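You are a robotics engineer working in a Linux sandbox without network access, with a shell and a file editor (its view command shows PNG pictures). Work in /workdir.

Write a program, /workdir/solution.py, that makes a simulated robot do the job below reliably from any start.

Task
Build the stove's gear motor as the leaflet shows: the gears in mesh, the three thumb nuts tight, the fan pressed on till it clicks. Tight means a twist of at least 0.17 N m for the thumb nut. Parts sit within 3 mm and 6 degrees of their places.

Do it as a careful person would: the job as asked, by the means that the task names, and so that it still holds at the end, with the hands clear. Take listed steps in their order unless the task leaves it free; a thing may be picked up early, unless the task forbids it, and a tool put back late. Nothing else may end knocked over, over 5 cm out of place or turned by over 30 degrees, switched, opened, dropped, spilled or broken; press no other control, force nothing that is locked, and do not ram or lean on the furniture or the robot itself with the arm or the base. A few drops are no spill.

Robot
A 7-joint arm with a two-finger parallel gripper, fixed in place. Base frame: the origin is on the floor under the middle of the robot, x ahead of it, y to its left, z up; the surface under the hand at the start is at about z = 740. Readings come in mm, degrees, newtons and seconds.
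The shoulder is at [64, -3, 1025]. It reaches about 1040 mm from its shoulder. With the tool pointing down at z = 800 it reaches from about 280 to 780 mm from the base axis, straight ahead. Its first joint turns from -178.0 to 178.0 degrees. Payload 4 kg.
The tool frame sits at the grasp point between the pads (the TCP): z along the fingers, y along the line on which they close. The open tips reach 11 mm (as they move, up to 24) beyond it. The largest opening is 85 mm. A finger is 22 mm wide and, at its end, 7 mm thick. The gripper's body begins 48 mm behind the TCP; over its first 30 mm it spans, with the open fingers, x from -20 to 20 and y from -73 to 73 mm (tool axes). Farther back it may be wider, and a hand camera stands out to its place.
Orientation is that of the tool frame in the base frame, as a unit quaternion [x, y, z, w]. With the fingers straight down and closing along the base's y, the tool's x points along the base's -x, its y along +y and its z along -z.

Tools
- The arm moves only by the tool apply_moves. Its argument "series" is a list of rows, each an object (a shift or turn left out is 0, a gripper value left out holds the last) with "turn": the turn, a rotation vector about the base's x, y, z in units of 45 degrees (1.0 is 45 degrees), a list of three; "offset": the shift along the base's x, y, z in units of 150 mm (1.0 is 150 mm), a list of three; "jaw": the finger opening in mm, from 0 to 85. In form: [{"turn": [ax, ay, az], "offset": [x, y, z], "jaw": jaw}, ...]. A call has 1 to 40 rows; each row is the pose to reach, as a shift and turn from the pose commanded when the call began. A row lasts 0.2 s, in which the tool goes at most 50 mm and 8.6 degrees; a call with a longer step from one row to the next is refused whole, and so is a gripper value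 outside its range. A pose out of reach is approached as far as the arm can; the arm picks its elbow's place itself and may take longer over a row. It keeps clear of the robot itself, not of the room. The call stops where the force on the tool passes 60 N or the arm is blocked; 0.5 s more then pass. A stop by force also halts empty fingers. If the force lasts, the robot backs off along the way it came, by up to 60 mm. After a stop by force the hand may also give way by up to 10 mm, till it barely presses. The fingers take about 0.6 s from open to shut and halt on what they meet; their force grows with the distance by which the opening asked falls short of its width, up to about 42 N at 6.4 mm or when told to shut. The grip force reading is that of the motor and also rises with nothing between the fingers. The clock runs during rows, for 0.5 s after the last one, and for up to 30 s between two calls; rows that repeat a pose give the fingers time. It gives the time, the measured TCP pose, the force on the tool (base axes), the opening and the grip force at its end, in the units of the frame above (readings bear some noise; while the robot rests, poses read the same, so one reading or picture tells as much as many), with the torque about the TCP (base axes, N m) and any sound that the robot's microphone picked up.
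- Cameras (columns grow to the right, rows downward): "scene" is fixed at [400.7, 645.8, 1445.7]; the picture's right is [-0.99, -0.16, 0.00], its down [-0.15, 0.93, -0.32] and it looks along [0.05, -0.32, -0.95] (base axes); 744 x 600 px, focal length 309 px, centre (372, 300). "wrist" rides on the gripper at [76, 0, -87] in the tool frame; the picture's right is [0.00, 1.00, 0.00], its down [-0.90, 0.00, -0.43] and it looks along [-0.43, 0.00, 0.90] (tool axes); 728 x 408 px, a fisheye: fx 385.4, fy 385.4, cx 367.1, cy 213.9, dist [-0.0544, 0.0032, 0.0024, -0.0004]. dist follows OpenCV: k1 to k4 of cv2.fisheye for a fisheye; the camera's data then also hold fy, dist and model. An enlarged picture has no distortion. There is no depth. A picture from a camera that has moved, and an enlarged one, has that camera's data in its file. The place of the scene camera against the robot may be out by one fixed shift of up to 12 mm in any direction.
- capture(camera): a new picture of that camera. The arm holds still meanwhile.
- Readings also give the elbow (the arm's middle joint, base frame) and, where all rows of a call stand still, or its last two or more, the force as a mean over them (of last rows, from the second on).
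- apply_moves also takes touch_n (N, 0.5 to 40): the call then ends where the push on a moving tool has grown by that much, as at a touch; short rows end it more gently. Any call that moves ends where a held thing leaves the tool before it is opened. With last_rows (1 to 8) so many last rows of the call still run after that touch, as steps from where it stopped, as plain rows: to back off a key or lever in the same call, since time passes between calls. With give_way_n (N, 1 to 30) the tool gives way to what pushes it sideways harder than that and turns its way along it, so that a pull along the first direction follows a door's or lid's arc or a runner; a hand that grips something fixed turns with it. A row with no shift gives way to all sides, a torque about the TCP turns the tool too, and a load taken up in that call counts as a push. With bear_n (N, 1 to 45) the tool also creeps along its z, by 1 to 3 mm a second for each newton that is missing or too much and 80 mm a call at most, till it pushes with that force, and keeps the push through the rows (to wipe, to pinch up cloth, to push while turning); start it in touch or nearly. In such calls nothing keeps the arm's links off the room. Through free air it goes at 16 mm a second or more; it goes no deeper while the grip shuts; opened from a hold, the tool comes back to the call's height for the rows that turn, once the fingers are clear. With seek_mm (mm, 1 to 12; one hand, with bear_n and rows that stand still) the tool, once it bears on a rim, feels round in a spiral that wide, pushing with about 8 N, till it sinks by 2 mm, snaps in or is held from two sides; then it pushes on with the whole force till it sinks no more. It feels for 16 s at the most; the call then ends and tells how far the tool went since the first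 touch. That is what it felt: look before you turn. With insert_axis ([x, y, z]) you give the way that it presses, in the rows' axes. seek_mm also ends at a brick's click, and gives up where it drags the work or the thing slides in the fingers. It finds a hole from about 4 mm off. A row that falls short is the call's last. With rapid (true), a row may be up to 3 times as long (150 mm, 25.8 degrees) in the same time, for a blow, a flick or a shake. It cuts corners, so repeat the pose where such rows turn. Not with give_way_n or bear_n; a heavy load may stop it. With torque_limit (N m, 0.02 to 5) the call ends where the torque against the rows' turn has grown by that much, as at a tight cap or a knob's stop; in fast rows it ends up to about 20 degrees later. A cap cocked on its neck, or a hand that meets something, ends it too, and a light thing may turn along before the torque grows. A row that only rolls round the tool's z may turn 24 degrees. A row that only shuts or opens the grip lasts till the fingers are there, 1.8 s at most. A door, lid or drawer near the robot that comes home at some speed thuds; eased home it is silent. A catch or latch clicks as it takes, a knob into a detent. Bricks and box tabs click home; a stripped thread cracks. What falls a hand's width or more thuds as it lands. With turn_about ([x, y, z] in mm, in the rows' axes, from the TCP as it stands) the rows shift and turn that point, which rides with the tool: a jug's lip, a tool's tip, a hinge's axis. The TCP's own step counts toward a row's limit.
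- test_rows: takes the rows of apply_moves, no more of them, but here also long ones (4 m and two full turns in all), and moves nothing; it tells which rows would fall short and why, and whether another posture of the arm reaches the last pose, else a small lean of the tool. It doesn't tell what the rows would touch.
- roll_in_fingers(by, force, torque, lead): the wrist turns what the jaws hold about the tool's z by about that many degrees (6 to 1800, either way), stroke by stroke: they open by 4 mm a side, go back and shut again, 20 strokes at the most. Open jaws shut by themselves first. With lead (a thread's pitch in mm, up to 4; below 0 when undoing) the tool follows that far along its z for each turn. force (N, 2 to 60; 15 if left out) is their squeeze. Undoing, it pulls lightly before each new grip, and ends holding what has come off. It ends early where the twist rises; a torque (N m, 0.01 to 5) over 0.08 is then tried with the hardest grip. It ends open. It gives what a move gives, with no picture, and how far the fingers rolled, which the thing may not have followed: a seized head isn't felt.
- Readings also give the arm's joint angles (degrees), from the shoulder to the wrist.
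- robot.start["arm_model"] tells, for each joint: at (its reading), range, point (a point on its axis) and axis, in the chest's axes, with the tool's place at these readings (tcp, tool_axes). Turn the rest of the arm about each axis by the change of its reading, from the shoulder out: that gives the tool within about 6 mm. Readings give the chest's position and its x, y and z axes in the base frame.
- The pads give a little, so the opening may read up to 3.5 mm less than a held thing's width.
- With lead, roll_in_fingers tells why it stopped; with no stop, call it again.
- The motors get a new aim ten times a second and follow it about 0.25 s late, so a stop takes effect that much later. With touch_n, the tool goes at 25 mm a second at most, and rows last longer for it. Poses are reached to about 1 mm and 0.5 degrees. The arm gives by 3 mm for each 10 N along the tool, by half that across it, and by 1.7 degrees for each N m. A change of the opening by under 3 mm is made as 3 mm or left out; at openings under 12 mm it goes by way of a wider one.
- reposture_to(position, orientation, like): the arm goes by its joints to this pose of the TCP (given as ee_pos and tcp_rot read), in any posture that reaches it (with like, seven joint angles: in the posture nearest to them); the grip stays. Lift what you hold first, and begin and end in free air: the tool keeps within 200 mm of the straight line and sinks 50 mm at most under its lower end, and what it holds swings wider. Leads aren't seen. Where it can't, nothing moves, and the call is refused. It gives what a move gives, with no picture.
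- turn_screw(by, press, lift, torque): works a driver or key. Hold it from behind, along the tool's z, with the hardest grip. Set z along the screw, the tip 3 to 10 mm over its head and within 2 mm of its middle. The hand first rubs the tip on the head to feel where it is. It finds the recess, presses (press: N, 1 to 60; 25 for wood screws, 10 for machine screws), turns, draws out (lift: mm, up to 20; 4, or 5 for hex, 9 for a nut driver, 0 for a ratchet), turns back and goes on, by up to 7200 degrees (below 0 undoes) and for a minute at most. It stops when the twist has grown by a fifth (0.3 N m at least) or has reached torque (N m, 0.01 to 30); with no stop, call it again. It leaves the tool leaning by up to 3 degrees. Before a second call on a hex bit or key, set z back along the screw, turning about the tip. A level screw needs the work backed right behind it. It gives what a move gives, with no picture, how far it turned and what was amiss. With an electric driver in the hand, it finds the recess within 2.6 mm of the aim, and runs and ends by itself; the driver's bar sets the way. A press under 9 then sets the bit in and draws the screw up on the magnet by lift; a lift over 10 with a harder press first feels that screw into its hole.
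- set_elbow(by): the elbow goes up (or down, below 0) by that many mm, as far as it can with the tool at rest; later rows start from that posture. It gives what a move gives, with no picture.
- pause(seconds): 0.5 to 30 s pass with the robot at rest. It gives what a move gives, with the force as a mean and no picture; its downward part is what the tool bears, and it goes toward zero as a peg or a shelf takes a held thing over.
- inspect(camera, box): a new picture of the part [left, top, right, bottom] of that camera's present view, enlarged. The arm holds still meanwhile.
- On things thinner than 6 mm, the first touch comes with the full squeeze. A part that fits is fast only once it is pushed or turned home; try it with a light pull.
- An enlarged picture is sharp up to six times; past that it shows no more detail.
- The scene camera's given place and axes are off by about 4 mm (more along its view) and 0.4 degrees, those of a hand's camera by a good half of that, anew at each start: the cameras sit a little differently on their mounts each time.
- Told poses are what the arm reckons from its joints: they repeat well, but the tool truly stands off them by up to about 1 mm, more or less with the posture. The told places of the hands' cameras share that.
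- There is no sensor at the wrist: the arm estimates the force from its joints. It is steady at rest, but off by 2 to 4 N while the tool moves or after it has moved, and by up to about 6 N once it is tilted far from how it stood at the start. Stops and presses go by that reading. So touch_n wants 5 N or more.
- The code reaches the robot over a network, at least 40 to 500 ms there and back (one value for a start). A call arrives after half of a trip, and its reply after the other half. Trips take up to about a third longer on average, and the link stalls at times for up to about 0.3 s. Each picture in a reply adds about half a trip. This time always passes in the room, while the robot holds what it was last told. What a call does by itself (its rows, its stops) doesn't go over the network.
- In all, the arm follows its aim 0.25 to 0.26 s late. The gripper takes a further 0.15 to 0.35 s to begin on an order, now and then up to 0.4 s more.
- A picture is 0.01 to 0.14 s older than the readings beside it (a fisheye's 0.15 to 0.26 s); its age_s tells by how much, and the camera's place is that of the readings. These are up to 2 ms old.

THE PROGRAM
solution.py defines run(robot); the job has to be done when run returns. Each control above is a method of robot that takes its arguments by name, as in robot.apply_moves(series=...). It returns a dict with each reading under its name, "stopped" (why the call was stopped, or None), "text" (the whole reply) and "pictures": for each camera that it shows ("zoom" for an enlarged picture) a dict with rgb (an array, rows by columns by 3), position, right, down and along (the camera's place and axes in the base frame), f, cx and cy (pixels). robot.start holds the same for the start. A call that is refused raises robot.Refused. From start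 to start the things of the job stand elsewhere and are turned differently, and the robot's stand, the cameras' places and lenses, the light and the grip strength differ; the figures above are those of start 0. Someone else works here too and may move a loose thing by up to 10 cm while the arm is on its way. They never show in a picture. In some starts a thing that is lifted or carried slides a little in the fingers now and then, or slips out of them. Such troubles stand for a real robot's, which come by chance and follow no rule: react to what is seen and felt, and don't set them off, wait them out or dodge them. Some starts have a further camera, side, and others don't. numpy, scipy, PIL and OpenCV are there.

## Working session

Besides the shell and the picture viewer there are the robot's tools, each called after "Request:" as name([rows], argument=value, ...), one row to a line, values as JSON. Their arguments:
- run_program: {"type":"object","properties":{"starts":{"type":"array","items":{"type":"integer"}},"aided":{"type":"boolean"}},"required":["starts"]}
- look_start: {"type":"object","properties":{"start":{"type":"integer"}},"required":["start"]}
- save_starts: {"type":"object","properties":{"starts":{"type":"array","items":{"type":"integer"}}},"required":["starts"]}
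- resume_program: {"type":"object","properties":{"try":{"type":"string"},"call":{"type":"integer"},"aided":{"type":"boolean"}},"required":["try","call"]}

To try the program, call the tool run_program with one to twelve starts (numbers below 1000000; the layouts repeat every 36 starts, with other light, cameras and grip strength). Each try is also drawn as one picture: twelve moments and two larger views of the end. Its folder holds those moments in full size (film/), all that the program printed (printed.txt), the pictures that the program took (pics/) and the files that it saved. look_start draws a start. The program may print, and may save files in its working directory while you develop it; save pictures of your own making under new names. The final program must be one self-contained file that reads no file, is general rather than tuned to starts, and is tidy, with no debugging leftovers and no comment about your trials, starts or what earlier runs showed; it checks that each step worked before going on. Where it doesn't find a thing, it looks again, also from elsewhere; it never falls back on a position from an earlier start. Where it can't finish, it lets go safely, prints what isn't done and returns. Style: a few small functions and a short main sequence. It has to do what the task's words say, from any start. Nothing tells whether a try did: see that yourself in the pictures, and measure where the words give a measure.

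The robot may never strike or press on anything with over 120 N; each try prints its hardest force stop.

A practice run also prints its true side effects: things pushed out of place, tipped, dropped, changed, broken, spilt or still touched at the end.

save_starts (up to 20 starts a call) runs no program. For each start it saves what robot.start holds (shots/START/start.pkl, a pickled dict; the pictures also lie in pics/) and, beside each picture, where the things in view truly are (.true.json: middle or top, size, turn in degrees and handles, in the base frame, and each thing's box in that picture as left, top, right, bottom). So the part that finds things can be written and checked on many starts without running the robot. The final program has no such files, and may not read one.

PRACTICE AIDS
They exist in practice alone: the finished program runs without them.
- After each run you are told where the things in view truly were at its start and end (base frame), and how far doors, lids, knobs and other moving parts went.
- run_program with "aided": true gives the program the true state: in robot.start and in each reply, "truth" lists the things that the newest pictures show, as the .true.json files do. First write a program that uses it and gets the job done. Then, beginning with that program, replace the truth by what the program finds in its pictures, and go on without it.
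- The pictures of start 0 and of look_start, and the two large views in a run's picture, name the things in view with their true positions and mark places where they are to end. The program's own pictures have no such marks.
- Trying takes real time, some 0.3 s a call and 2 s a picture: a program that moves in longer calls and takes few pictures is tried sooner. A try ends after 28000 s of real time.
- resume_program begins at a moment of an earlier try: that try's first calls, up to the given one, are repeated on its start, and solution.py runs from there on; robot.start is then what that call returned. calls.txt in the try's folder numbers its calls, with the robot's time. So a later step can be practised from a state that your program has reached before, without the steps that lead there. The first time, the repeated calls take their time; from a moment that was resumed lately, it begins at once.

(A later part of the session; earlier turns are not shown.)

```bash
cd /workdir; cat src/80_job.py
```

```text
# ---------------------------------------------------------------- the bench

class Part:
    """A part, its pose, the pictures in which it was found there and how well it fitted them."""

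    def __init__(self, kind, pose, views=(), share=1.0, weight=0.0):
        self.kind, self.pose, self.views, self.share, self.weight = kind, pose, list(views), share, weight

    @property
    def middle(self):
        return carry(self.pose, self.kind.middle)

    @property
    def doubtful(self):
        """Whether it has been seen only from afar, and fitted badly or does not stand upright."""
        far = all(np.linalg.norm(view.eye - self.middle) > 350 for view in self.views)
        return far and (self.share < SURE + 0.04 or tilt(self.pose) > 12)


class Bench:
    """What is known to stand where, and the tool poses at which the present step has reached for a part."""

    def __init__(self, base):
        self.base, self.front, self.slant = base, 0, 0
        self.fixtures, self.loose, self.fitted, self.tried = [], [], [], []

    def parts(self, but=None):
        return [(part.kind.shape, part.pose) for part in self.fitted + self.loose if part is not but]

    def things(self, but=None):
        return [(BASE, self.base), (PLINTH, self.base), *self.fixtures, *self.parts(but)]

    def missing(self):
        kinds = [step.kind for step in STEPS]
        for part in self.fitted + self.loose:
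            kinds.remove(part.kind)
        return kinds

    def admits(self, kind, pose):
        """Whether a part could rest at that pose. Shapes have no holes, so it may seem to cut into what is built."""
        rivals = [(part.kind.shape, part.pose) for part in self.loose + self.fitted if part in self.loose or part.kind is kind]
        return clearance(kind.shape, pose, rivals) > -4 and -10 < clearance(kind.shape, pose, self.things()) < 4

    def grid(self):
        """Points all over the table, about as high as the parts' middles."""
        return carry(self.base, lattice((-620, 700), (8 - self.front, 330), 2)) * (1, 1, 0) + Z * (TABLE + 16)

    def before_leaflet(self, points):
        local = carry(LEAFLET_LEAN @ inverse(self.fixtures[-1][1]), points)
        return (abs(local[..., 0]) > 235 + 0.4 * local[..., 1]) | (local[..., 1] < -8)

    def free_spots(self, part):
        """Roomy level places within easy reach, and not far from the part."""
        flat = carry(self.base, lattice((-420, 500), (70 - self.front, 130), 20)).reshape(-1, 3) * (1, 1, 0)
        flat = flat[abs(np.linalg.norm(flat[:, :2] - SHOULDER[:2], axis=1) - 500) < 140]
        ring, spots = np.array(circle(min(part.kind.size / 2 + 8, 70), 0)), []

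        def room(points):
            return np.min([shape.distance(carry(inverse(pose), points)) for shape, pose in self.things(part)], 0)

        for level in (TABLE, BOARD):
            rims = (flat[:, None] + ring + Z * level).reshape(-1, 3)
            clear = room(rims + Z * 3).reshape(len(flat), -1).min(1) > 2
            borne = (room(rims - Z).reshape(len(flat), -1).max(1) < 0) | (level == TABLE)
            spots += [(-min(room(spot[None] + Z * 60)[0], 80), *spot) for spot in flat[clear & borne] + Z * level
                      if room(np.vstack([ring / 2, 0 * Z]) + spot + Z * 3).min() > 2]
        best = []
        for _, *spot in sorted(spots, key=lambda s: s[0] + np.linalg.norm(s[1:] - part.middle) / 10):
            if len(best) < 4 and all(np.linalg.norm(np.subtract(spot, other)) > 60 for other in best):
                best.append(spot)
        return best

    def lift_needed(self, jaws, part=None, held=None, ceiling=TABLE + 105):
        """A function that tells how much too low a tool pose is for travelling, with a part held at that pose in it."""
        loads = [(gripper(*map(round, jaws)), np.eye(4))] + ([] if part is None else [(part.kind.shape, held)])
        things = self.things(part)

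        def needed(tool):
            lift = max(0, *(ceiling - carry(tool @ at, shape.hull)[:, 2].min() for shape, at in loads))
            while lift < 300 and any(clearance(shape, moved(tool, Z * lift) @ at, things) < 13 for shape, at in loads):
                lift += 8
            return lift
        return needed


def look(arm, bench, point, direction, distance, half, ceiling=TABLE + 105, liking=lambda pose: 0):
    """A picture of the point from that direction, or from as near to it as the arm can reach."""
    outward, too_low = unit((point - SHOULDER) * (1, 1, 0)), bench.lift_needed((arm.jaw, 85), ceiling=ceiling)
    poses = (pose for back in sorted(np.arange(-1.2, 1.2, 0.1), key=abs)
             for pose in sorted(viewpoints(point, unit(unit(direction) + back * outward), distance),
                                key=lambda pose: abs(posture(pose)[6]) / 400 + pose[2, 2] - liking(pose))[:4])
    for pose in itertools.islice((pose for pose in poses if too_low(pose) == 0), 2):
        with contextlib.suppress(Trouble):
            arm.travel(pose, too_low, 85)
            return [arm.picture(point, half)]
    return []


def unfold(arm, azimuth):
    """Brings the arm, elbow up, into the posture that all later moves start from."""
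    home = moved(turn(Z * azimuth) @ TOOL_DOWN, SHOULDER * (1, 1, 0) + heading(azimuth) * 430 + Z * 1040)
    with contextlib.suppress(Trouble):
        arm.call("reposture_to", position=home[:3, 3].tolist(), like=posture(home).tolist(),
                 orientation=Rotation.from_matrix(home[:3, :3]).as_quat().tolist())


def find_base(arm):
    """Finds the base, by the scene camera or else by looking round, and on it the hand camera's seat."""
    score, spotted = spot_base(View(arm.robot.start["pictures"]["scene"]))
    guesses = [spotted] * 2 * int(score > 0.2) + [turn(Z * azimuth) @ shift(560, 0, PLATE) for azimuth in (0, 40, 80, -40, -80)]
    unfold(arm, bearing(guesses[0][:3, 3] - SHOULDER))
    for guess in guesses:
        for overview in look(arm, Bench(guess), guess[:3, 3], Z, 420, 220, TABLE + 200):
            score, rough = spot_base(overview)
            if score > 0.45:
                middle, azimuth = carry(rough, (BASE_MIDDLE, 0, 30)), bearing(rough[:3, 3] - SHOULDER)
                views = [view for round_by, elevation in ((0, 72), (100, 55), (-100, 55), (165, 50))
                         for view in look(arm, Bench(rough), middle, heading(azimuth + round_by, elevation), 305, 115, TABLE + 170)]
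                base, mount = calibrate(views, rough)
                note('cal', views)  #dev
                log('cal', score, base[:3, 3], mount[:3, 3], Fit(views, BASE, base, base, [0.01] * 6).shares)  #dev
                if Fit(views, BASE, base, base, [0.01] * 6).share > 0.6:
                    arm.mount = mount
                    return Bench(base)
    raise Trouble("the base is not to be seen")


def survey(arm, bench):
    """Pictures of the whole table, each piece from two opposite sides; other sides the next time."""
    along, across = bench.base[:3, 0], bench.base[:3, 1]
    spots = [carry(bench.base, (BASE_MIDDLE + x * way, y, -12)) for y, way in ((-135, 1), (100, -1)) for x in (-400, -135, 135, 400)]
    aslant = 0.34 * heading(bearing(along) + bench.slant)
    bench.slant += 50
    return [view for spot in spots for side in (-1, 1)
            for view in look(arm, bench, spot, Z + side * aslant, 400, 165, TABLE + 185,
                             lambda pose: 9 * pose[:3, 1] @ along - 9 * abs(pose[:3, 1] @ across))]


def look_round(arm, bench, point, distance):
    """Pictures from three sides of what lies under the point; other sides the next time."""
    over_base = PLINTH.distance(carry(inverse(bench.base), point)[None] * (1, 1, 0))[0] < 30
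    spot = np.r_[point[:2], PLATE + 50 if over_base else BOARD]
    bench.slant += 50
    return [view for side in (0, 120, 240)
            for view in look(arm, bench, spot, heading(bench.slant + side, 66), distance, 0.42 * distance, spot[2] + 105)]


def take_stock(bench, views):
    """Brings the list of loose parts into line with the pictures."""
    note('again', views)  #dev
    for part in list(bench.loose):
        near = [view for view in best_views(views, part.middle) if view.shows(carry(part.pose, part.kind.shape.hull)).all()]
        if len(near) > 1:
            fit = refit(bench, part, near)
            if fit.share < 0.4 or part.kind.apart(fit.pose, part.pose) > 5:
                log(' gone', part.kind.name, fit.share, part.kind.apart(fit.pose, part.pose))  #dev
                bench.loose.remove(part)
    n = len(bench.loose)  #dev
    if len(views) > 1:
        find_parts(bench, views)
    for part in bench.loose[n:]: log(' found', part.kind.name, part.share, 'at', part.middle, 'tilt', tilt(part.pose), truly(part))  #dev


def look_for(arm, bench, kind, point):
    """Looks close by that point, then farther round, then all over the table, till no part of that kind is missing."""
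    for distance in (270, 420, None, None):
        if kind in bench.missing():
            take_stock(bench, look_round(arm, bench, point, distance) if distance else survey(arm, bench))


def look_again(arm, bench, part):
    bench.loose.remove(part)
    look_for(arm, bench, part.kind, part.middle)


def settle_doubts(arm, bench):
    for _ in range(10):
        for part in [part for part in bench.loose if part.doubtful][:1]:
            log(' doubt', part.kind.name)  #dev
            look_again(arm, bench, part)


# ---------------------------------------------------------------- handling

def refit(bench, part, views):
    """The part's fit to the pictures, led by the first; one that stands on a level surface is held to it."""
    views, shape, about = [view.behind(bench.things(part)) for view in views], part.kind.shape, shift(*part.middle)
    first = max((Fit(views[:1], shape, pose, about, (3, 3, 0.7, 3, 3, 4), narrowing(reach))
                 for pose in part.kind.phases(part.pose) for reach in (2, 6)), key=lambda fit: fit.share)
    free = Fit(views, shape, first.pose, about, (2, 2, 1, 3, 3, 3), lead=True)
    level = min(LEVELS, key=lambda z: abs(z - free.pose[2, 3]))
    if tilt(free.pose) > 4 or abs(level - free.pose[2, 3]) > 2.5:
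        return free
    upright = stood_up(part.kind, free.pose, level)
    held_to = Fit(views, shape, upright, upright, (3, 3, 0.01, 0.01, 0.01, 3), lead=True)
    return held_to if held_to.share > 0.9 * free.share else free


def pick(arm, bench, part, grip, tool):
    """Takes the part; returns its pose in the tool frame."""
    kind, opening = part.kind, grip.width + SPARE
    back = standoff(kind, tool @ inverse(grip.tool), grip)
    arm.travel(tool @ back, bench.lift_needed((arm.jaw, opening)), opening)
    view = arm.picture(part.middle, kind.size / 2 + 12)
    shot('pick', view, arm, bench, kind=kind.name, pose=part.pose)  #dev
    fit = refit(bench, part, [view] + part.views)
    log('pick', kind.name, 'grip', grip.point, grip.lean, 'share', fit.shares, 'moved', kind.apart(fit.pose, part.pose), 'tilt', angle(fit.pose[:3, 2], Z), 'z', fit.pose[2, 3])  #dev
    if fit.shares[0] < 0.35:
        raise Trouble(f"the {kind.name} is not where it was")
    if kind.period < 180:
        tool = moved(swing(part.pose[:3, 2], fit.pose[:3, 2]) @ moved(tool, -part.middle), carry(fit.pose, kind.middle))
    else:
        tool = fit.pose @ inverse(part.pose) @ tool
    part.pose, part.views = fit.pose, [view] + part.views[:2]
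    if posture(tool) is None or clearance(grip.hand, tool, bench.things(part)) < 0.3:
        raise Trouble(f"the {kind.name} lies otherwise than it seemed")
    arm.go(tool @ back, rest=0)
    if arm.go(tool, mm=5, touch_n=9):
        raise Trouble(f"the fingers met something at the {kind.name}")
    arm.trim(tool, 0.5)
    held = inverse(arm.pose) @ part.pose
    arm.grip(0)
    if not grip.width - 4.5 < arm.jaw < grip.width + 2.5:
        raise Trouble(f"the fingers missed the {kind.name}")
    return moved(held, Y * ((inverse(tool) @ part.pose)[1, 3] - held[1, 3]))


def bring(arm, bench, part, held, goal, high=False):
    """Carries the part, not too fast and as low as is safe, till the tool is at the goal."""
    ceiling = TABLE + (175 if high else 105 if bench.missing() else 35)
    arm.travel(goal, bench.lift_needed((arm.jaw,), part, held, ceiling), mm=28)


def sight(arm, bench, part, held):
    """The part's pose in the tool frame, and the base's pose, as one picture shows them."""
    kind, tool = part.kind, arm.pose
    middle = carry(tool @ held, kind.middle)
    view = arm.picture(middle - Z * 15, max(65, kind.size / 2 + 10))
    shot('sight', view, arm, bench, kind=kind.name, pose=tool @ held, held=held)  #dev
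    pads, spin = tool @ shift(0, 0, finger_tip(arm.jaw) - 6), 0.3 if kind.period >= 180 else 2
    as_taken = Fit([view], kind.shape, tool @ held, pads, (1.5, 1.5, 0.2, 0.3, 0.7, spin))
    slid = max((Fit([view], kind.shape, moved(pads @ turn(Y * swung) @ inverse(pads) @ tool @ held, -Z * sunk), pads, (2, 1.5, 2, 0.7, 3, spin))
                for sunk in (0, 2.5, 5) for swung in (0, -4, 4)), key=lambda fit: fit.share)
    fit = slid if slid.share > as_taken.share + 0.09 else as_taken
    new = inverse(tool) @ fit.pose
    hosts = [(BASE, bench.base)] + [(other.kind.shape, other.pose) for other in bench.fitted]
    pairs = [(view.behind([(kind.shape, fit.pose)] + [other for other in hosts if other is not host]), host[0]) for host in hosts]
    about = shift(*middle)
    x = adjust(pairs, lambda x: [nudged(about, x) @ inverse(about) @ pose for _, pose in hosts],
               (1, 1, 0.05, 0.001, 0.001, 0.02), (2, 1.5, 1, 0.7, 0.5))
    log(' sight', 'share', as_taken.share, slid.share, 'slid', carry(new, kind.middle) - carry(held, kind.middle), turn_between(held, new), 'host', x[[0, 1, 5]])  #dev
    if fit.share < 0.3:
        raise Trouble(f"the {kind.name} does not show in the fingers")
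    return new, nudged(about, x) @ inverse(about) @ bench.base


def let_go(arm):
    arm.grip(arm.jaw + SPARE + 1)
    arm.go(arm.pose @ shift(0, 0, -32), mm=10)


def set_down(arm, bench, part, held, tool, high=False):
    """Sets the part down, by touch, with the tool at about that pose."""
    bring(arm, bench, part, held, moved(tool, Z * 15), high)
    low = min(carry(tool @ held, part.kind.shape.hull)[:, 2].min(), carry(tool, gripper(round(arm.jaw)).hull)[:, 2].min())
    arm.go(moved(tool, Z * 7), mm=5, rest=0)
    r = arm.go(moved(tool, -Z * (low - (TABLE if low < BOARD - 2 else BOARD) + 2)), mm=2, touch_n=7, rest=1)
    part.pose = arm.pose @ held
    log(' set down', part.middle, 'tilt', angle(part.pose[:3, 2], Z), 'off', arm.pose[2, 3] - tool[2, 3], r)  #dev
    let_go(arm)


def seat_for(step, base, pose):
    """The part's seat, turned as nearly as may be like that pose."""
    yaw, period = bearing((inverse(base) @ pose)[:3, 0]), step.kind.period
    return base @ shift(*step.seat) @ turn(Z * (yaw if period < 180 else round(yaw / period) * period))


def insert(arm, bench, part, held, step, tool):
    """Lowers the part onto its seat; returns the base's pose as seen from there."""
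    drop = step.drop
    bring(arm, bench, part, held, moved(seat_for(step, bench.base, tool @ held) @ inverse(held), Z * (drop + 13)))
    for last in (False, True):
        held, base = sight(arm, bench, part, held)
        goal = seat_for(step, base, tool @ held) @ inverse(held)
        for up in (9, 5.5, 2.5):
            if arm.go(moved(goal, Z * (drop + up)), mm=3, rest=1, touch_n=9):
                break
        where(arm, goal, 'above')  #dev
        arm.go(moved(goal, -Z * 3), mm=2.5, touch_n=9, rest=1)
        where(arm, goal, 'lowered')  #dev
        high = arm.pose[2, 3] - goal[2, 3]
        if high < drop - 0.5 or last:
            break
        held = moved(held, goal[2, :3] * -max(0, high - drop))
        arm.go(moved(arm.pose, Z * 13), mm=8)
    work_down(arm, step, held, goal)
    part.pose = arm.pose @ held
    return base


def work_down(arm, step, held, goal):
    """Gets a part that has stopped short on down: turns a gear till its teeth mesh, else feels for the way."""
    twists, forces = [11, 22, -11, -22, 5, -5] * step.meshes, [12, 17, 22]
    while (high := arm.pose[2, 3] - goal[2, 3]) > step.slack:
        if twists and high < 10:
            twisted = goal @ held @ turn(Z * twists.pop(0)) @ inverse(held)
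            arm.go(moved(arm.pose, Z * 3.5), moved(twisted, Z * (high + 3.5)), mm=3, degrees=5, rest=1)
            arm.go(moved(twisted, -Z * 3), mm=2, touch_n=10, rest=1)
            where(arm, goal, 'twisted')  #dev
        elif forces:
            arm.rows([arm.pose] * 10, bear_n=forces.pop(0), seek_mm=2.5, insert_axis=[0, 0, -1])
            where(arm, goal, 'sought')  #dev
        elif high > step.slack + 4:
            raise Trouble(f"the {step.kind.name} did not go down")
        else:
            break


def press_home(arm, bench, part, step, base):
    """Presses on the part's top with the shut fingertips, till it clicks or is down."""
    arm.rows([arm.pose] * 4, bear_n=15)
    let_go(arm)
    tips = Grip((0, 0, part.kind.shape.high[2]), 0, 0, 0)
    _, tool = Mover(bench, part).best_tool(tips, turnings(BUSH, base @ shift(*step.seat)), 25, 0)
    if tool is None:
        raise Trouble(f"there is no room to press the {part.kind.name}")
    arm.travel(moved(tool, Z * 22), bench.lift_needed((arm.jaw, 0), ceiling=TABLE), 0)
    arm.grip(0)
    arm.trim(moved(tool, Z * 15))
    arm.go(tool, mm=2.5, touch_n=8, rest=1)
    log('  touch', arm.pose[2, 3] - tool[2, 3])  #dev
    for force in (20, 32, 45):
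        if not arm.heard:
            arm.rows([arm.pose] * 8, bear_n=force)
            log('  pressed', force, arm.pose[:3, 3] - tool[:3, 3], arm.reply['wrist_force'][2], tail(arm))  #dev
    if not arm.heard:
        arm.go(moved(arm.pose, -Z * 3), mm=1, rest=5)
        log('  pushed', arm.pose[:3, 3] - tool[:3, 3], arm.reply['wrist_force'][2], arm.reply['stopped'], tail(arm))  #dev
    arm.go(moved(arm.pose, Z * 45), mm=10)
    if part.kind is FAN and not arm.heard:
        raise Trouble("the fan did not click")


def tighten(arm, bench, part, step, base):
    """Rolls the nut down its stud till the twist is well over what is asked, then gives it a last firm turn."""
    z = arm.pose[2, 3]  #dev
    for _ in range(5):
        stopped = arm.call("roll_in_fingers", by=1800, lead=1.0, torque=0.27, force=15)["stopped"]
        log('  roll', arm.pose[2, 3] - z, arm.jaw, tail(arm))  #dev
        if stopped:
            break
    if "rose to the torque" not in (stopped or ""):
        raise Trouble("the nut did not come tight")
    arm.grip(0)
    t0 = arm.reply['ft_torque'][2]  #dev
    arm.go(arm.pose @ turn(Z * 9), degrees=3)
    log('  last turn', t0, arm.reply['ft_torque'][2], arm.reply['grasp_force'])  #dev
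    let_go(arm)


def release(arm, *_):
    let_go(arm)


class Step:
    """A part's seat on the base, the height of its foot when it first meets what takes it, and how it is finished off.

    slack is how far above its seat it may stop before that; most_lean, how far the hand may lean.
    """

    def __init__(self, kind, seat, entry, finish=release, slack=3, most_lean=38, meshes=False):
        self.kind, self.seat, self.drop = kind, np.array(seat, float), entry - seat[2]
        self.finish, self.slack, self.most_lean, self.meshes = finish, slack, most_lean, meshes

    def offset(self, bench, part):
        """How far the part is to the side of its seat."""
        return np.linalg.norm((carry(inverse(bench.base) @ part.pose, 0 * Z) - self.seat)[:2])

    def allows(self, grip):
        return abs(grip.lean) <= self.most_lean and not grip.cant and not (grip.aside and self.finish is tighten)


STEPS = [Step(BUSH, (0, 0, 0), 8, press_home, 7.5, 15), Step(OUTPUT, (0, 0, 2), 14.6),
         Step(BRASS, (POSTS[0], 0, 14), 57, meshes=True), Step(NYLON, (POSTS[1], 0, 23), 57, meshes=True),
         *[Step(SLEEVE, (x, y, 0), top) for x, y, top in STUDS],
         Step(TOP, (0, 0, 51), 102), Step(ROTOR, (MOTOR, 0, 31), 60, meshes=True),
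         Step(COIL, (MOTOR, 0, 65), 111), Step(BRIDGE, (MOTOR, 0, 59), 102),
         # The nuts on the bridge come first: they hold the motor's parts down while the third is tightened.
         *[Step(NUT, (x, y, z), top, tighten, top - z - 0.5, 0) for (x, y, top), z in zip(STUDS[::-1], (93.5, 93.5, 59))],
         Step(FAN, (MOTOR, 0, 101.6), 110.4, press_home, 8.3, 15)]


def seen_on_seat(bench, part, step, base, views):
    """The part's best fit on its seat, or anywhere above it where it could have stuck."""
    kind, seat = part.kind, seat_for(step, base, part.pose)
    views = [view.behind(bench.things(part)) for view in views]
    yaws = np.arange(0, kind.period, max(5, kind.period / 6)) if 0 < kind.period < 180 else [0]
    fits = [Fit(views, kind.shape, moved(seat, Z * up) @ turn(Z * yaw), seat, (0.25, 0.25, 3, 0.3, 0.3, 5 if kind.period < 180 else 0.3))
            for up in np.arange(0, step.drop + 2, 3.5) for yaw in yaws]
    return max(fits, key=lambda fit: fit.share)


def check_seated(arm, bench, part, step, base):
    """Looks whether the part sits in its seat, and if so takes it off the list of loose parts."""
    kind, seat = part.kind, seat_for(step, base, part.pose)
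    view = arm.picture(carry(seat, kind.middle), max(45, kind.size / 2 + 12))
    shot('seated', view, arm, bench, kind=kind.name, pose=seat, base=base)  #dev
    fit = seen_on_seat(bench, part, step, base, [view])
    if fit.share < 0.4 or abs(fit.pose[2, 3] - seat[2, 3]) > 2:
        log(' seated?', fit.share, fit.pose[2, 3] - seat[2, 3])  #dev
        base = bench.base
        fit = seen_on_seat(bench, part, step, base, look_round(arm, bench, seat[:3, 3], 270))
    part.pose, part.views = bench.base @ inverse(base) @ fit.pose, []
    log(' seated share', fit.share, 'off', fit.pose[2, 3] - seat[2, 3], truly(part))  #dev
    if fit.share < 0.33 or abs(fit.pose[2, 3] - seat[2, 3]) > 2.2:
        raise Trouble(f"the {kind.name} does not show in its seat")
    bench.loose.remove(part)
    bench.fitted.append(part)


def make_room(arm, bench, part):
    """For a part that cannot be taken: sets a neighbour aside, or else pushes the part itself into the open."""
    def gap(other):
        return other.kind.shape.distance(carry(inverse(other.pose) @ part.pose, part.kind.shape.hull)).min()

    for other in sorted(bench.loose, key=gap):
        if other is not part and gap(other) < 45 and Mover(bench, other).to_rest():
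            log(' in the way', other.kind.name)  #dev
            return attempt(arm, bench, other)
    path = Mover(bench, part).to_push()
    if path is None:
        raise Trouble(f"there is no way to take the {part.kind.name}")
    log(' push', part.kind.name, path[1][:3, 3], path[2][:3, 3])  #dev
    arm.travel(path[0], bench.lift_needed((arm.jaw, 0)), 0)
    if not arm.go(path[1], mm=4, touch_n=9):
        arm.go(path[2], mm=3, touch_n=12)
    part.pose = moved(part.pose, (arm.pose - path[1])[:3, 3] * (1, 1, 0))
    arm.go(arm.pose @ shift(0, 0, -40), mm=10)


def move(arm, bench, part, step):
    """Brings the part to the step's seat; or else, or with no step, to a free place where it can be taken better."""
    mover = Mover(bench, part)
    direct = step and mover.to_seat(step)
    plan = direct or mover.to_rest()
    if plan is None:
        return make_room(arm, bench, part)
    grip, start, end = plan
    bench.tried.append(start)
    held, base = pick(arm, bench, part, grip, start), bench.base
    if part.kind.flips and (end @ held)[2, 2] < 0:
        held = part.kind.flipped(held)
    try:
        if not direct:
            return set_down(arm, bench, part, held, end)
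        if step.finish is release or step.offset(bench, part) > 2.5:
            base = insert(arm, bench, part, held, step, end)
    except Trouble:
        part.pose = arm.pose @ held
        if arm.holds:
            log('  putting back')  #dev
            set_down(arm, bench, part, held, start, high=True)
        raise
    step.finish(arm, bench, part, step, base)
    check_seated(arm, bench, part, step, base)


def attempt(arm, bench, part, step=None):
    """Moves the part, and unless it then sits in its seat, looks where it has got to."""
    try:
        move(arm, bench, part, step)
    except Trouble as trouble:
        log('TROUBLE', trouble, 'jaw', arm.jaw, 'at', arm.pose[:3, 3], 't', arm.reply['time'])  #dev
        print(f"{trouble}; looking again")
        let_go(arm)
    if part in bench.loose and step and step.offset(bench, part) < 25:
        views = look_round(arm, bench, part.middle, 270)
        fit = seen_on_seat(bench, part, step, bench.base, views)
        log(' on seat?', fit.share, fit.pose[2, 3] - PLATE - step.seat[2])  #dev
        if fit.share > 0.45:
            part.pose, part.views, part.share = fit.pose, views, fit.share
            return
    if part in bench.loose:
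        look_again(arm, bench, part)
    settle_doubts(arm, bench)


def clear_site(arm, bench):
    """Sets aside the parts that lie on the base, or so near that the build would hem them in."""
    for _ in range(6):
        near = [part for part in bench.loose if part.kind is not STEPS[0].kind
                and PLINTH.nearest(carry(inverse(bench.base), carry(part.pose, part.kind.shape.hull)) * (1, 1, 0) - Z * 10) < 15]
        near = [part for part in near if Mover(bench, part).to_rest()]
        if not near:
            break
        log('== aside', near[0].kind.name, carry(inverse(bench.base), near[0].middle))  #dev
        attempt(arm, bench, near[0])


def assemble(arm, bench, step):
    """Does one step of the leaflet, in as many attempts as it takes."""
    begin_step(arm, bench, step)  #dev
    done = len(bench.fitted)
    arm.heard.clear()
    bench.tried.clear()
    for _ in range(15):
        if not any(part.kind is step.kind for part in bench.loose):
            look_for(arm, bench, step.kind, bench.base[:3, 3])
            settle_doubts(arm, bench)
        parts = [part for part in bench.loose if part.kind is step.kind]
        if not parts:
            raise Trouble(f"no {step.kind.name} is to be seen")
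        attempt(arm, bench, min(parts, key=lambda part: step.offset(bench, part) / 1000 - abs(part.pose[2, 2])), step)
        if len(bench.fitted) > done:
            return
    raise Trouble(f"the {step.kind.name} could not be put in")


def run(robot):
    arm, left = Arm(robot), list(STEPS)
    try:
        bench = find_base(arm)
        ARM[:] = arm, bench  #dev
        views = survey(arm, bench)
        bench.fixtures, bench.front = find_fixtures(views, bench.base)
        take_stock(bench, views)
        settle_doubts(arm, bench)
        clear_site(arm, bench)
        while left:
            assemble(arm, bench, left[0])
            left.pop(0)
        print("The gear motor is built.")
    except Trouble as trouble:
        print(f"Stopped: {trouble}. Not done: {', '.join(step.kind.name for step in left)}.")
        log('STOPPED', trouble)  #dev
    with contextlib.suppress(Trouble):
        arm.go(moved(arm.pose, Z * 60))
```

```bash
cd /workdir; cat src/10_math.py src/20_shape.py src/30_models.py
```

```text
import contextlib
import copy
import functools
import itertools

import cv2
import numpy as np
from numpy.lib.stride_tricks import sliding_window_view
from scipy import linalg, ndimage
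from scipy.spatial.transform import Rotation


class Trouble(Exception):
    """A step did not work."""


# ---------------------------------------------------------------- frames (mm, degrees)

X, Y, Z = np.eye(3)
TABLE = 740.0


def unit(v):
    return v / np.maximum(np.linalg.norm(v, axis=-1, keepdims=True), 1e-12)


def frame(rot=np.eye(3), at=(0, 0, 0)):
    pose = np.eye(4)
    pose[:3, :3], pose[:3, 3] = rot, at
    return pose


def shift(x, y, z):
    return frame(at=(x, y, z))


def turn(rotvec):
    return frame(cv2.Rodrigues(np.radians(np.asarray(rotvec, float)))[0])


def inverse(pose):
    return frame(pose[:3, :3].T, -pose[:3, :3].T @ pose[:3, 3])


def carry(pose, points):
    return np.asarray(points, float) @ pose[:3, :3].T + pose[:3, 3]


def moved(pose, by):
    return shift(*by) @ pose


def nudged(pose, x):
    """The pose shifted by x[:3] and turned by x[3:6] along its own axes."""
    return pose @ frame(turn(x[3:6])[:3, :3], x[:3])


def turn_between(a, b):
    """The rotation vector, in the outer frame, that takes pose a's axes to pose b's."""
    return Rotation.from_matrix(b[:3, :3] @ a[:3, :3].T).as_rotvec(degrees=True)


def angle(a, b):
    return np.degrees(np.arccos(np.clip(unit(a) @ unit(b), -1, 1)))


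def tilt(pose):
    return angle(pose[:3, 2], Z)


def angle_about(a, b, axis):
    return np.degrees(np.arctan2(np.cross(a, b) @ axis, a @ b - (a @ axis) * (b @ axis)))


def swing(a, b):
    """The least turn that takes direction a to direction b."""
    axis = np.cross(a, b)
    if np.linalg.norm(axis) < 1e-9:
        axis = np.cross(a, X if abs(a[0]) < 0.9 else Y)
    return turn(unit(axis) * angle(a, b))


def heading(azimuth, elevation=0.0):
    a, e = np.radians([azimuth, elevation])
    return np.array([np.cos(a) * np.cos(e), np.sin(a) * np.cos(e), np.sin(e)])


def bearing(v):
    return np.degrees(np.arctan2(v[1], v[0]))


# ---------------------------------------------------------------- shapes

class Shape:
    """Upright rods (x, y, radius, foot, top) and blocks (x0, x1, y0, y1, z0, z1) with their edges.

    rings (x, y, radius, z) and paths (lists of corners) are further edges on them;
    cores are rods that hide what is behind them but show no clean edge themselves;
    fringes are rods that neither hide nor show, round teeth and blades.
    """

    def __init__(self, rods=(), blocks=(), rings=(), paths=(), cores=(), fringes=(), pitch=1.5):
        self.pitch = pitch
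        self.shafts = np.array(rods, float).reshape(-1, 5)
        self.rods = np.array([*rods, *cores], float).reshape(-1, 5)
        self.bulk = np.array([*rods, *cores, *fringes], float).reshape(-1, 5)
        self.blocks = np.array(blocks, float).reshape(-1, 3, 2)
        rims = [(x, y, r, z) for x, y, r, *ends in rods for z in ends]
        lines = [pair for path in paths for pair in zip(path, path[1:])]
        for block in self.blocks:
            corners = np.array(list(itertools.product(*block)))
            lines += [(a, b) for a, b in itertools.combinations(corners, 2) if (a != b).sum() == 1]
        pieces = [self.ring(*ring) for ring in [*rims, *rings]] + [self.line(*pair) for pair in lines]
        self.points, self.tangents = map(np.vstack, zip(*pieces))
        self.hull = np.vstack([self.points, self.bulk[:, [0, 1, 3]], self.bulk[:, [0, 1, 4]],
                               *[self.ring(x, y, r, z)[0] for x, y, r, *ends in [*cores, *fringes] for z in ends]])
        self.low, self.high = self.hull.min(0), self.hull.max(0)

    def ring(self, x, y, r, z):
        a = np.linspace(0, 2 * np.pi, max(12, int(2 * np.pi * r / self.pitch)), endpoint=False)
        c, s = np.cos(a), np.sin(a)
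        return np.c_[x + r * c, y + r * s, z + 0 * a], np.c_[-s, c, 0 * a]

    def line(self, a, b):
        a, b = np.asarray(a, float), np.asarray(b, float)
        n = max(1, int(np.linalg.norm(b - a) / self.pitch))
        return a + np.outer((np.arange(n) + 0.5) / n, b - a), np.tile(unit(b - a), (n, 1))

    def distance(self, points):
        """How far each point is from the nearest solid; below zero inside."""
        p = points[:, None]
        rods = np.stack([np.linalg.norm(p[..., :2] - self.bulk[:, :2], axis=2) - self.bulk[:, 2],
                         np.maximum(self.bulk[:, 3] - p[..., 2], p[..., 2] - self.bulk[:, 4])], 2)
        blocks = np.maximum(self.blocks[..., 0] - p, p - self.blocks[..., 1])
        return np.hstack([np.linalg.norm(d.clip(0), axis=2) + d.max(2).clip(None, 0) for d in (rods, blocks)]).min(1)

    def nearest(self, points):
        """How near any of the points comes, up to 30 mm."""
        close = points[((points > self.low - 30) & (points < self.high + 30)).all(1)]
        return min(30, self.distance(close).min()) if len(close) else 30

    def hides(self, points, eye, skin=-0.15):
        """Which points have one of the solids, grown by skin, between them and the eye."""
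        p, d = points[:, None], (eye - points)[:, None] + 1e-9
        a, b = (self.blocks[..., 0] - skin - p) / d, (self.blocks[..., 1] + skin - p) / d
        by_block = np.minimum(a, b).max(2).clip(0) < np.maximum(a, b).min(2).clip(None, 1)
        q, flat = p[..., :2] - self.rods[:, :2], (d[..., :2] ** 2).sum(2)
        mid = -(q * d[..., :2]).sum(2) / flat
        half = np.sqrt((mid ** 2 - ((q ** 2).sum(2) - (self.rods[:, 2] + skin) ** 2) / flat).clip(0))
        a, b = (self.rods[:, 3] - skin - p[..., 2]) / d[..., 2], (self.rods[:, 4] + skin - p[..., 2]) / d[..., 2]
        enter = np.maximum(mid - half, np.minimum(a, b)).clip(0)
        leave = np.minimum(mid + half, np.maximum(a, b)).clip(None, 1)
        return by_block.any(1) | (enter < leave).any(1)

    def edges(self, eye, every=1):
        """The edge points that show from the eye, with their tangents."""
        pieces = [(self.points, self.tangents)]
        for x, y, r, foot, top in self.shafts:
            away = np.hypot(eye[0] - x, eye[1] - y)
            if away > 1.5 * r:
                for side in (-1, 1):
                    a = np.arctan2(eye[1] - y, eye[0] - x) + side * np.arccos(r / away)
                    xy = (x + r * np.cos(a), y + r * np.sin(a))
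                    pieces.append(self.line((*xy, foot), (*xy, top)))
        points, tangents = (np.vstack(piece)[::every] for piece in zip(*pieces))
        shown = ~self.hides(points, eye)
        return points[shown], tangents[shown]


def clearance(shape, pose, things):
    """How near the shape, at that pose, comes to the table or to one of the things (shape, pose)."""
    points = carry(pose, shape.hull)
    low, high = points.min(0) - 30, points.max(0) + 30
    gaps = [points[:, 2].min() - TABLE]
    for other, place in things:
        theirs = carry(place, other.hull)
        if (theirs.max(0) > low).all() and (theirs.min(0) < high).all():
            gaps += [other.nearest(carry(inverse(place), points)), shape.nearest(carry(inverse(pose), theirs))]
    return min(gaps)

# ---------------------------------------------------------------- the things

class Kind:
    """A kind of part, in a frame with z along its axis and the origin at its foot.

    period is the turn about z after which it looks the same (0 if round); tint tells which colours it may have
    at the points of its flesh; sketch, how its outline is simplified for a rough search.
    """

    def __init__(self, name, spec, tint, flesh, period=0, flips=False, sketch=None):
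        self.name, self.tint, self.flesh, self.period, self.flips = name, tint, np.array(flesh, float), period, flips
        self.shape = Shape(**spec)
        self.middle = (self.shape.low + self.shape.high) / 2 * ((1, 1, 1) if period == 360 else Z)
        self.size = 2 * np.linalg.norm(self.shape.hull - self.middle, axis=1).max()
        self.sketch = Shape(**{**spec, **(sketch or {})}, pitch=self.size / 14)

    def attitudes(self, most_tilt, step=15):
        """Turns that cover the ways in which it may lie."""
        return [turn(heading(azimuth) * lean) @ turn(Z * yaw)
                for lean in range(0, min(most_tilt, 90 if self.flips else 180) + 1, step)
                for azimuth in np.linspace(0, 360, max(1, round(360 * np.sin(np.radians(lean)) / step)), endpoint=False)
                for yaw in range(0, max(int(self.period), 1), 10)]

    def flipped(self, pose):
        return pose @ shift(*2 * self.middle) @ turn(X * 180)

    def phases(self, pose):
        """The pose, and for a gear also the one half a tooth on."""
        return [pose, pose @ turn(Z * self.period / 2)] if 0 < self.period < 20 else [pose]

    def apart(self, a, b):
        """About how far (mm) its surface lies apart in the two poses."""
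        lean = angle(a[:3, 2], b[:3, 2])
        spin = self.period and abs((angle_about(a[:3, 0], b[:3, 0], a[:3, 2]) + self.period / 2) % self.period - self.period / 2)
        turned = (min(lean, 180 - lean) if self.flips else lean) + spin
        return np.linalg.norm(carry(a, self.middle) - carry(b, self.middle)) + np.radians(turned) * self.size / 2


def circle(radius, z, n=12):
    return [heading(a) * radius + Z * z for a in np.arange(n) * 360 / n]


def gear(name, tint, flesh, teeth, root, face, hub, top, end, pinion):
    """A toothed wheel with a hub above its face, whose end shows a ring (radius, z), and a pinion or stub below."""
    under = face - 6.5
    flanks = [carry(turn(Z * a), [(root + 0.3, 0.8 * side, z), (root + 3.3, 0.35 * side, z + inward)])
              for a in np.arange(teeth) * 360 / teeth for side in (-1, 1) for z, inward in ((face - 0.5, -0.2), (under + 0.4, 0.2))]
    rings = [(0, 0, root, face - 0.5), (0, 0, root, under + 0.5), (0, 0, *end), (0, 0, hub, 0), (0, 0, end[0] - 0.2, 0)]
    cores = [(0, 0, root - 0.3, under + 0.2, face - 0.2), (0, 0, hub - 0.3, 0, under + 0.2)]
    spec = dict(rods=[(0, 0, hub, face, top)], cores=[*cores, (0, 0, root + 3.5, under + 0.7, face - 1.2)], paths=flanks,
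                rings=rings, fringes=[(0, 0, root + 3.5, under, face), (0, 0, pinion, 0, under)])
    sketch = dict(paths=(), cores=cores, rings=[*rings[:1], *rings[2:], (0, 0, root + 1.5, under + 2)])
    return Kind(name, spec, tint, flesh, 360 / teeth, sketch=sketch)


def black(r, g, b):
    return (np.maximum(r, b) < 105) | (r < 150) & (b > r)


def blue(r, g, b):
    return b > 1.15 * r + 5


def red(r, g, b):
    return (r > 1.5 * g) & (g < 1.35 * b + 15)


def grey(r, g, b):
    return (r < 1.15 * b + 5) & (g < 1.2 * r + 8)


def green(r, g, b):
    return (g + 6 > 1.08 * (r + 6)) & (g > b)


def wooden(r, g, b):
    return (r > g) & (g + 6 > 1.05 * (b + 6)) | (r > 244)


def golden(r, g, b):
    return (b < 0.45 * r) | (g > 0.94 * r) & (b < 0.75 * r)


POSTS, MOTOR = (36.2, 72.45), 105.7
STUDS = [(-44, 0, 66.7), (MOTOR, 44, 102), (MOTOR, -44, 102)]

BUSH = Kind("bush", dict(rods=[(0, 0, 9, 0, 7.6), (0, 0, 11.9, 7.6, 14)], rings=[(0, 0, 7.05, 14.45), (0, 0, 6.3, 0)]),
            golden, circle(9.5, 14) + circle(7.5, 0))
OUTPUT = gear("output gear", grey, circle(16, 17) + [Z * z for z in range(30, 80, 10)], 36, 24.9, 19.6, 6, 78.6, (4.2, 80.4), 6)
BRASS = gear("brass gear", golden, circle(16, 14), 36, 25, 15.8, 7, 35.3, (3.7, 35.6), 10.4)
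NYLON = gear("nylon gear", grey, circle(15, 13), 34, 23.7, 14.6, 6.9, 26, (3.3, 26.3), 10.4)
SLEEVE = Kind("sleeve", dict(rods=[(0, 0, 7.9, 0.2, 50.3)], rings=[(0, 0, 4.3, 50.6), (0, 0, 4.3, -0.1)]),
              black, [p for z in range(5, 50, 10) for p in circle(4, z, 4)], flips=True)
TOP = Kind("top plate", dict(
    blocks=[(-56, 89.1, -17, 17, 0, 7.4), (89.1, 129.65, -54.8, 54.8, 0, 7.4),
            (89.1, 129.65, 17.45, 25.6, 7.4, 13.75), (89.1, 129.65, -25.6, -17.45, 7.4, 13.75)],
    rods=[(MOTOR, y, 2.25, 13.75, 20) for y in (-21.8, 21.8)],
    rings=[*[(x, y, 3.4, 7.5) for x, y, _ in STUDS], *[(x, 0, 3.4, 7.5) for x in POSTS], (0, 0, 6.4, 7.5), (MOTOR, 0, 11, 7.5)]),
    grey, [(x, y, 8) for x in range(-40, 90, 20) for y in (-10, 10)] + [(x, y, 8) for x in (95, 120) for y in (-40, 40)], 360)
ROTOR = Kind("rotor", dict(
    rods=[(0, 0, 2.96, 70.1, 78.45), (0, 0, 3.96, 52.9, 70.1), (0, 0, 13, 34.6, 51.55), (0, 0, 13, 28.2, 31.7)],
    cores=[(0, 0, 11, 31.7, 34.6), (0, 0, 10.3, 20.8, 28.2), (0, 0, 4.5, 0, 20.8)], fringes=[(0, 0, 9, 0, 9)],
    rings=[(0, 0, 11.8, 52.9), (0, 0, 13, 36.8), (0, 0, 1.95, 79.4), (0, 0, 10.3, 20.8)]),
    grey, circle(8, 50, 6) + circle(8, 38, 6) + circle(8, 26, 6) + [Z * 4, Z * 60])
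COIL = Kind("coil", dict(
    blocks=[(-18.95, 19.9, -28.9, 28.9, 0.2, 17.7), (19.9, 40.7, 17.15, 28.9, 0.2, 17.7), (19.9, 40.7, -28.9, -17.15, 0.2, 17.7),
            (22, 48, 15.35, 17.15, -4.7, 23.3), (22, 48, -17.15, -15.35, -4.7, 23.3)],
    cores=[(35, y, 10, -2, 21) for y in (-6, 6)], rings=[(0, 0, 14, 17.8), (0, 21.6, 3.15, 17.8), (0, -21.6, 3.15, 17.8)]),
    black, [(x, y, z) for x in (-12, 12, 32) for y in (-23, 23) for z in (4, 15)], 360)
BRIDGE = Kind("bridge", dict(blocks=[(-9.9, 9.9, -52.85, 52.85, 26.8, 34.3)],
                             rods=[(0, 44, 8.95, 0, 26.8), (0, -44, 8.95, 0, 26.8), (0, 0, 8.15, 34.3, 38.2)],
                             rings=[(0, 44, 3.6, 34.35), (0, -44, 3.6, 34.35), (0, 0, 4.9, 38.45)]),
              blue, [(x, y, 31) for x in (-6, 6) for y in (-48, -32, -18, 18, 32, 48)] + [(0, 44, 10), (0, -44, 10)], 180)
NUT = Kind("nut", dict(rods=[(0, 0, 8, 0, 5), (0, 0, 12.45, 5, 14.1)], rings=[(0, 0, 3.35, 14.3), (0, 0, 3.5, 0)]),
           golden, circle(9, 14) + circle(9, 7))
FAN = Kind("fan", dict(rods=[(0, 0, 8, 10.5, 18.6)], cores=[(0, 0, 7, 0, 10.5)], rings=[(0, 0, 7, 19.8)], fringes=[(0, 0, 23.3, 0.5, 7.3)],
                       paths=[carry(turn(Z * a), [(6.5, -1.85, 2), (22.5, -8.3, 0.8), (22.4, 8.7, 6.9), (6.5, 2.1, 7)])
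                              for a in range(0, 360, 60)]), red, circle(17, 4, 6) + circle(4, 18, 4), 60)

BOARD, PLATE = TABLE + 12, TABLE + 24
LEVELS = TABLE, BOARD, PLATE
BASE = Shape(
    rods=[(0, 0, 12.85, 0, 7.45), (POSTS[0], 0, 5.9, 0, 13.75), (POSTS[1], 0, 5.9, 0, 22.75), (POSTS[0], 0, 2.92, 13.75, 55.5),
          (POSTS[1], 0, 2.92, 22.75, 55.5), *[(x, y, 2.92, 0, top - 1.5) for x, y, top in STUDS]],
    blocks=[(-58, 131.9, -56, 56, -4.5, -1.8)], fringes=[(x, y, 3, 0, top) for x, y, top in STUDS],
    rings=[(0, 0, 9.45, 7.45), *[(x, y, 5.55, 1) for x in (-46, 66) for y in (-46, 46)]], pitch=2)
BASE_MIDDLE = 37.0
PLINTH = Shape(blocks=[(-80, 154, -70, 70, -24, -6), (-57, 131, -55, 55, -6, 0)],
               fringes=[(x, y, 6, 0, 4) for x in (-46, 66) for y in (-46, 46)], pitch=3)
PEG_BOARD = Shape(
    blocks=[(-129.5, 129.5, -104, 104, -12, 0)],
    rods=[(-85, 47.8, 13.9, 0, 14.5), (101.8, -58, 17.9, 0, 29.5), (-99.5, -58, 5, 0, 8), (-0.5, 47.8, 2.2, 0, 12),
          (85, 47.8, 2.2, 0, 12), *[(x, -58, 2.2, 0, 12) for x in (-50, -2, 46)]],
    rings=[(-85, 47.8, 6.5, 14.5), (101.8, -58, 10.9, 29.5)], pitch=2.5)
PARTS_BOARD = Shape(
    blocks=[(-139, 139, -139.5, 139.5, -12, 0), (-121, -76, -44, -36, 0, 8), (-121, -76, -88, -80, 0, 8),
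            (-102.5, -93, 48, 100, 0, 12)],
    rods=[(-6.4, y, 2.2, 0, 12) for y in (-18, -106)], pitch=2.5)
LEAFLET = Shape(blocks=[(-205, 205, 0, 3, 0, 300)], pitch=3)
LEAFLET_LEAN = turn(X * -28)

# Where the pads may take each kind: the point between them, the azimuths of the hand, the width, how far the tips pass it.
HOLDS = {
    BUSH: [((0, 0, 11), [0], 24, (6, 2.5, 1)), ((0, 0, 3.7), [0], 18, (5, 2.5))],
    OUTPUT: [*[((0, 0, z), [0], 12, (14, 5)) for z in (45, 60)], ((0, 0, 16.4), [0], 57, (8, 4))],
    BRASS: [((0, 0, 27), [0], 14, (8, 4)), ((0, 0, 12.5), [0], 57, (8, 4))],
    NYLON: [((0, 0, 21.5), [0], 14, (4.5, 2.5)), ((0, 0, 11.5), [0], 54.5, (8, 4))],
    SLEEVE: [((0, 0, z), [0], 16, (7, 4)) for z in (42, 30)],
    TOP: [((66, 0, 3.7), [0, 180], 34, (6.7, 3.7, 2, 0)), *[((109.4, y, 3.7), [90, 270], 40.6, (6.7, 3.7, 2, 0)) for y in (-42, 42)]],
    ROTOR: [((0, 0, 43), [0], 26, (8, 4)), ((0, 0, 62), [0], 8, (6, 3)), ((0, 0, 15), [0], 9, (6, 3))],
    COIL: [((22, 0, 9), [0, 180], 58, (7, 4)), *[((10.9, y, 9), [90, 270], 59.7, (2.5, -3)) for y in (-26, 26)]],
    BRIDGE: [((0, 0, 30.5), [90, 270], 20, (5, 3)), *[((0, 44, z), [0, 180], 18, (4, 2)) for z in (10.5, 7)]],
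    NUT: [((0, 0, 9.7), [0], 25, (6, 3, 1))],
    FAN: [((0, 0, 15), [0], 16, (5, 2.5)), ((0, 0, 4), [0], 46.6, (6, 2.5))],
}
```

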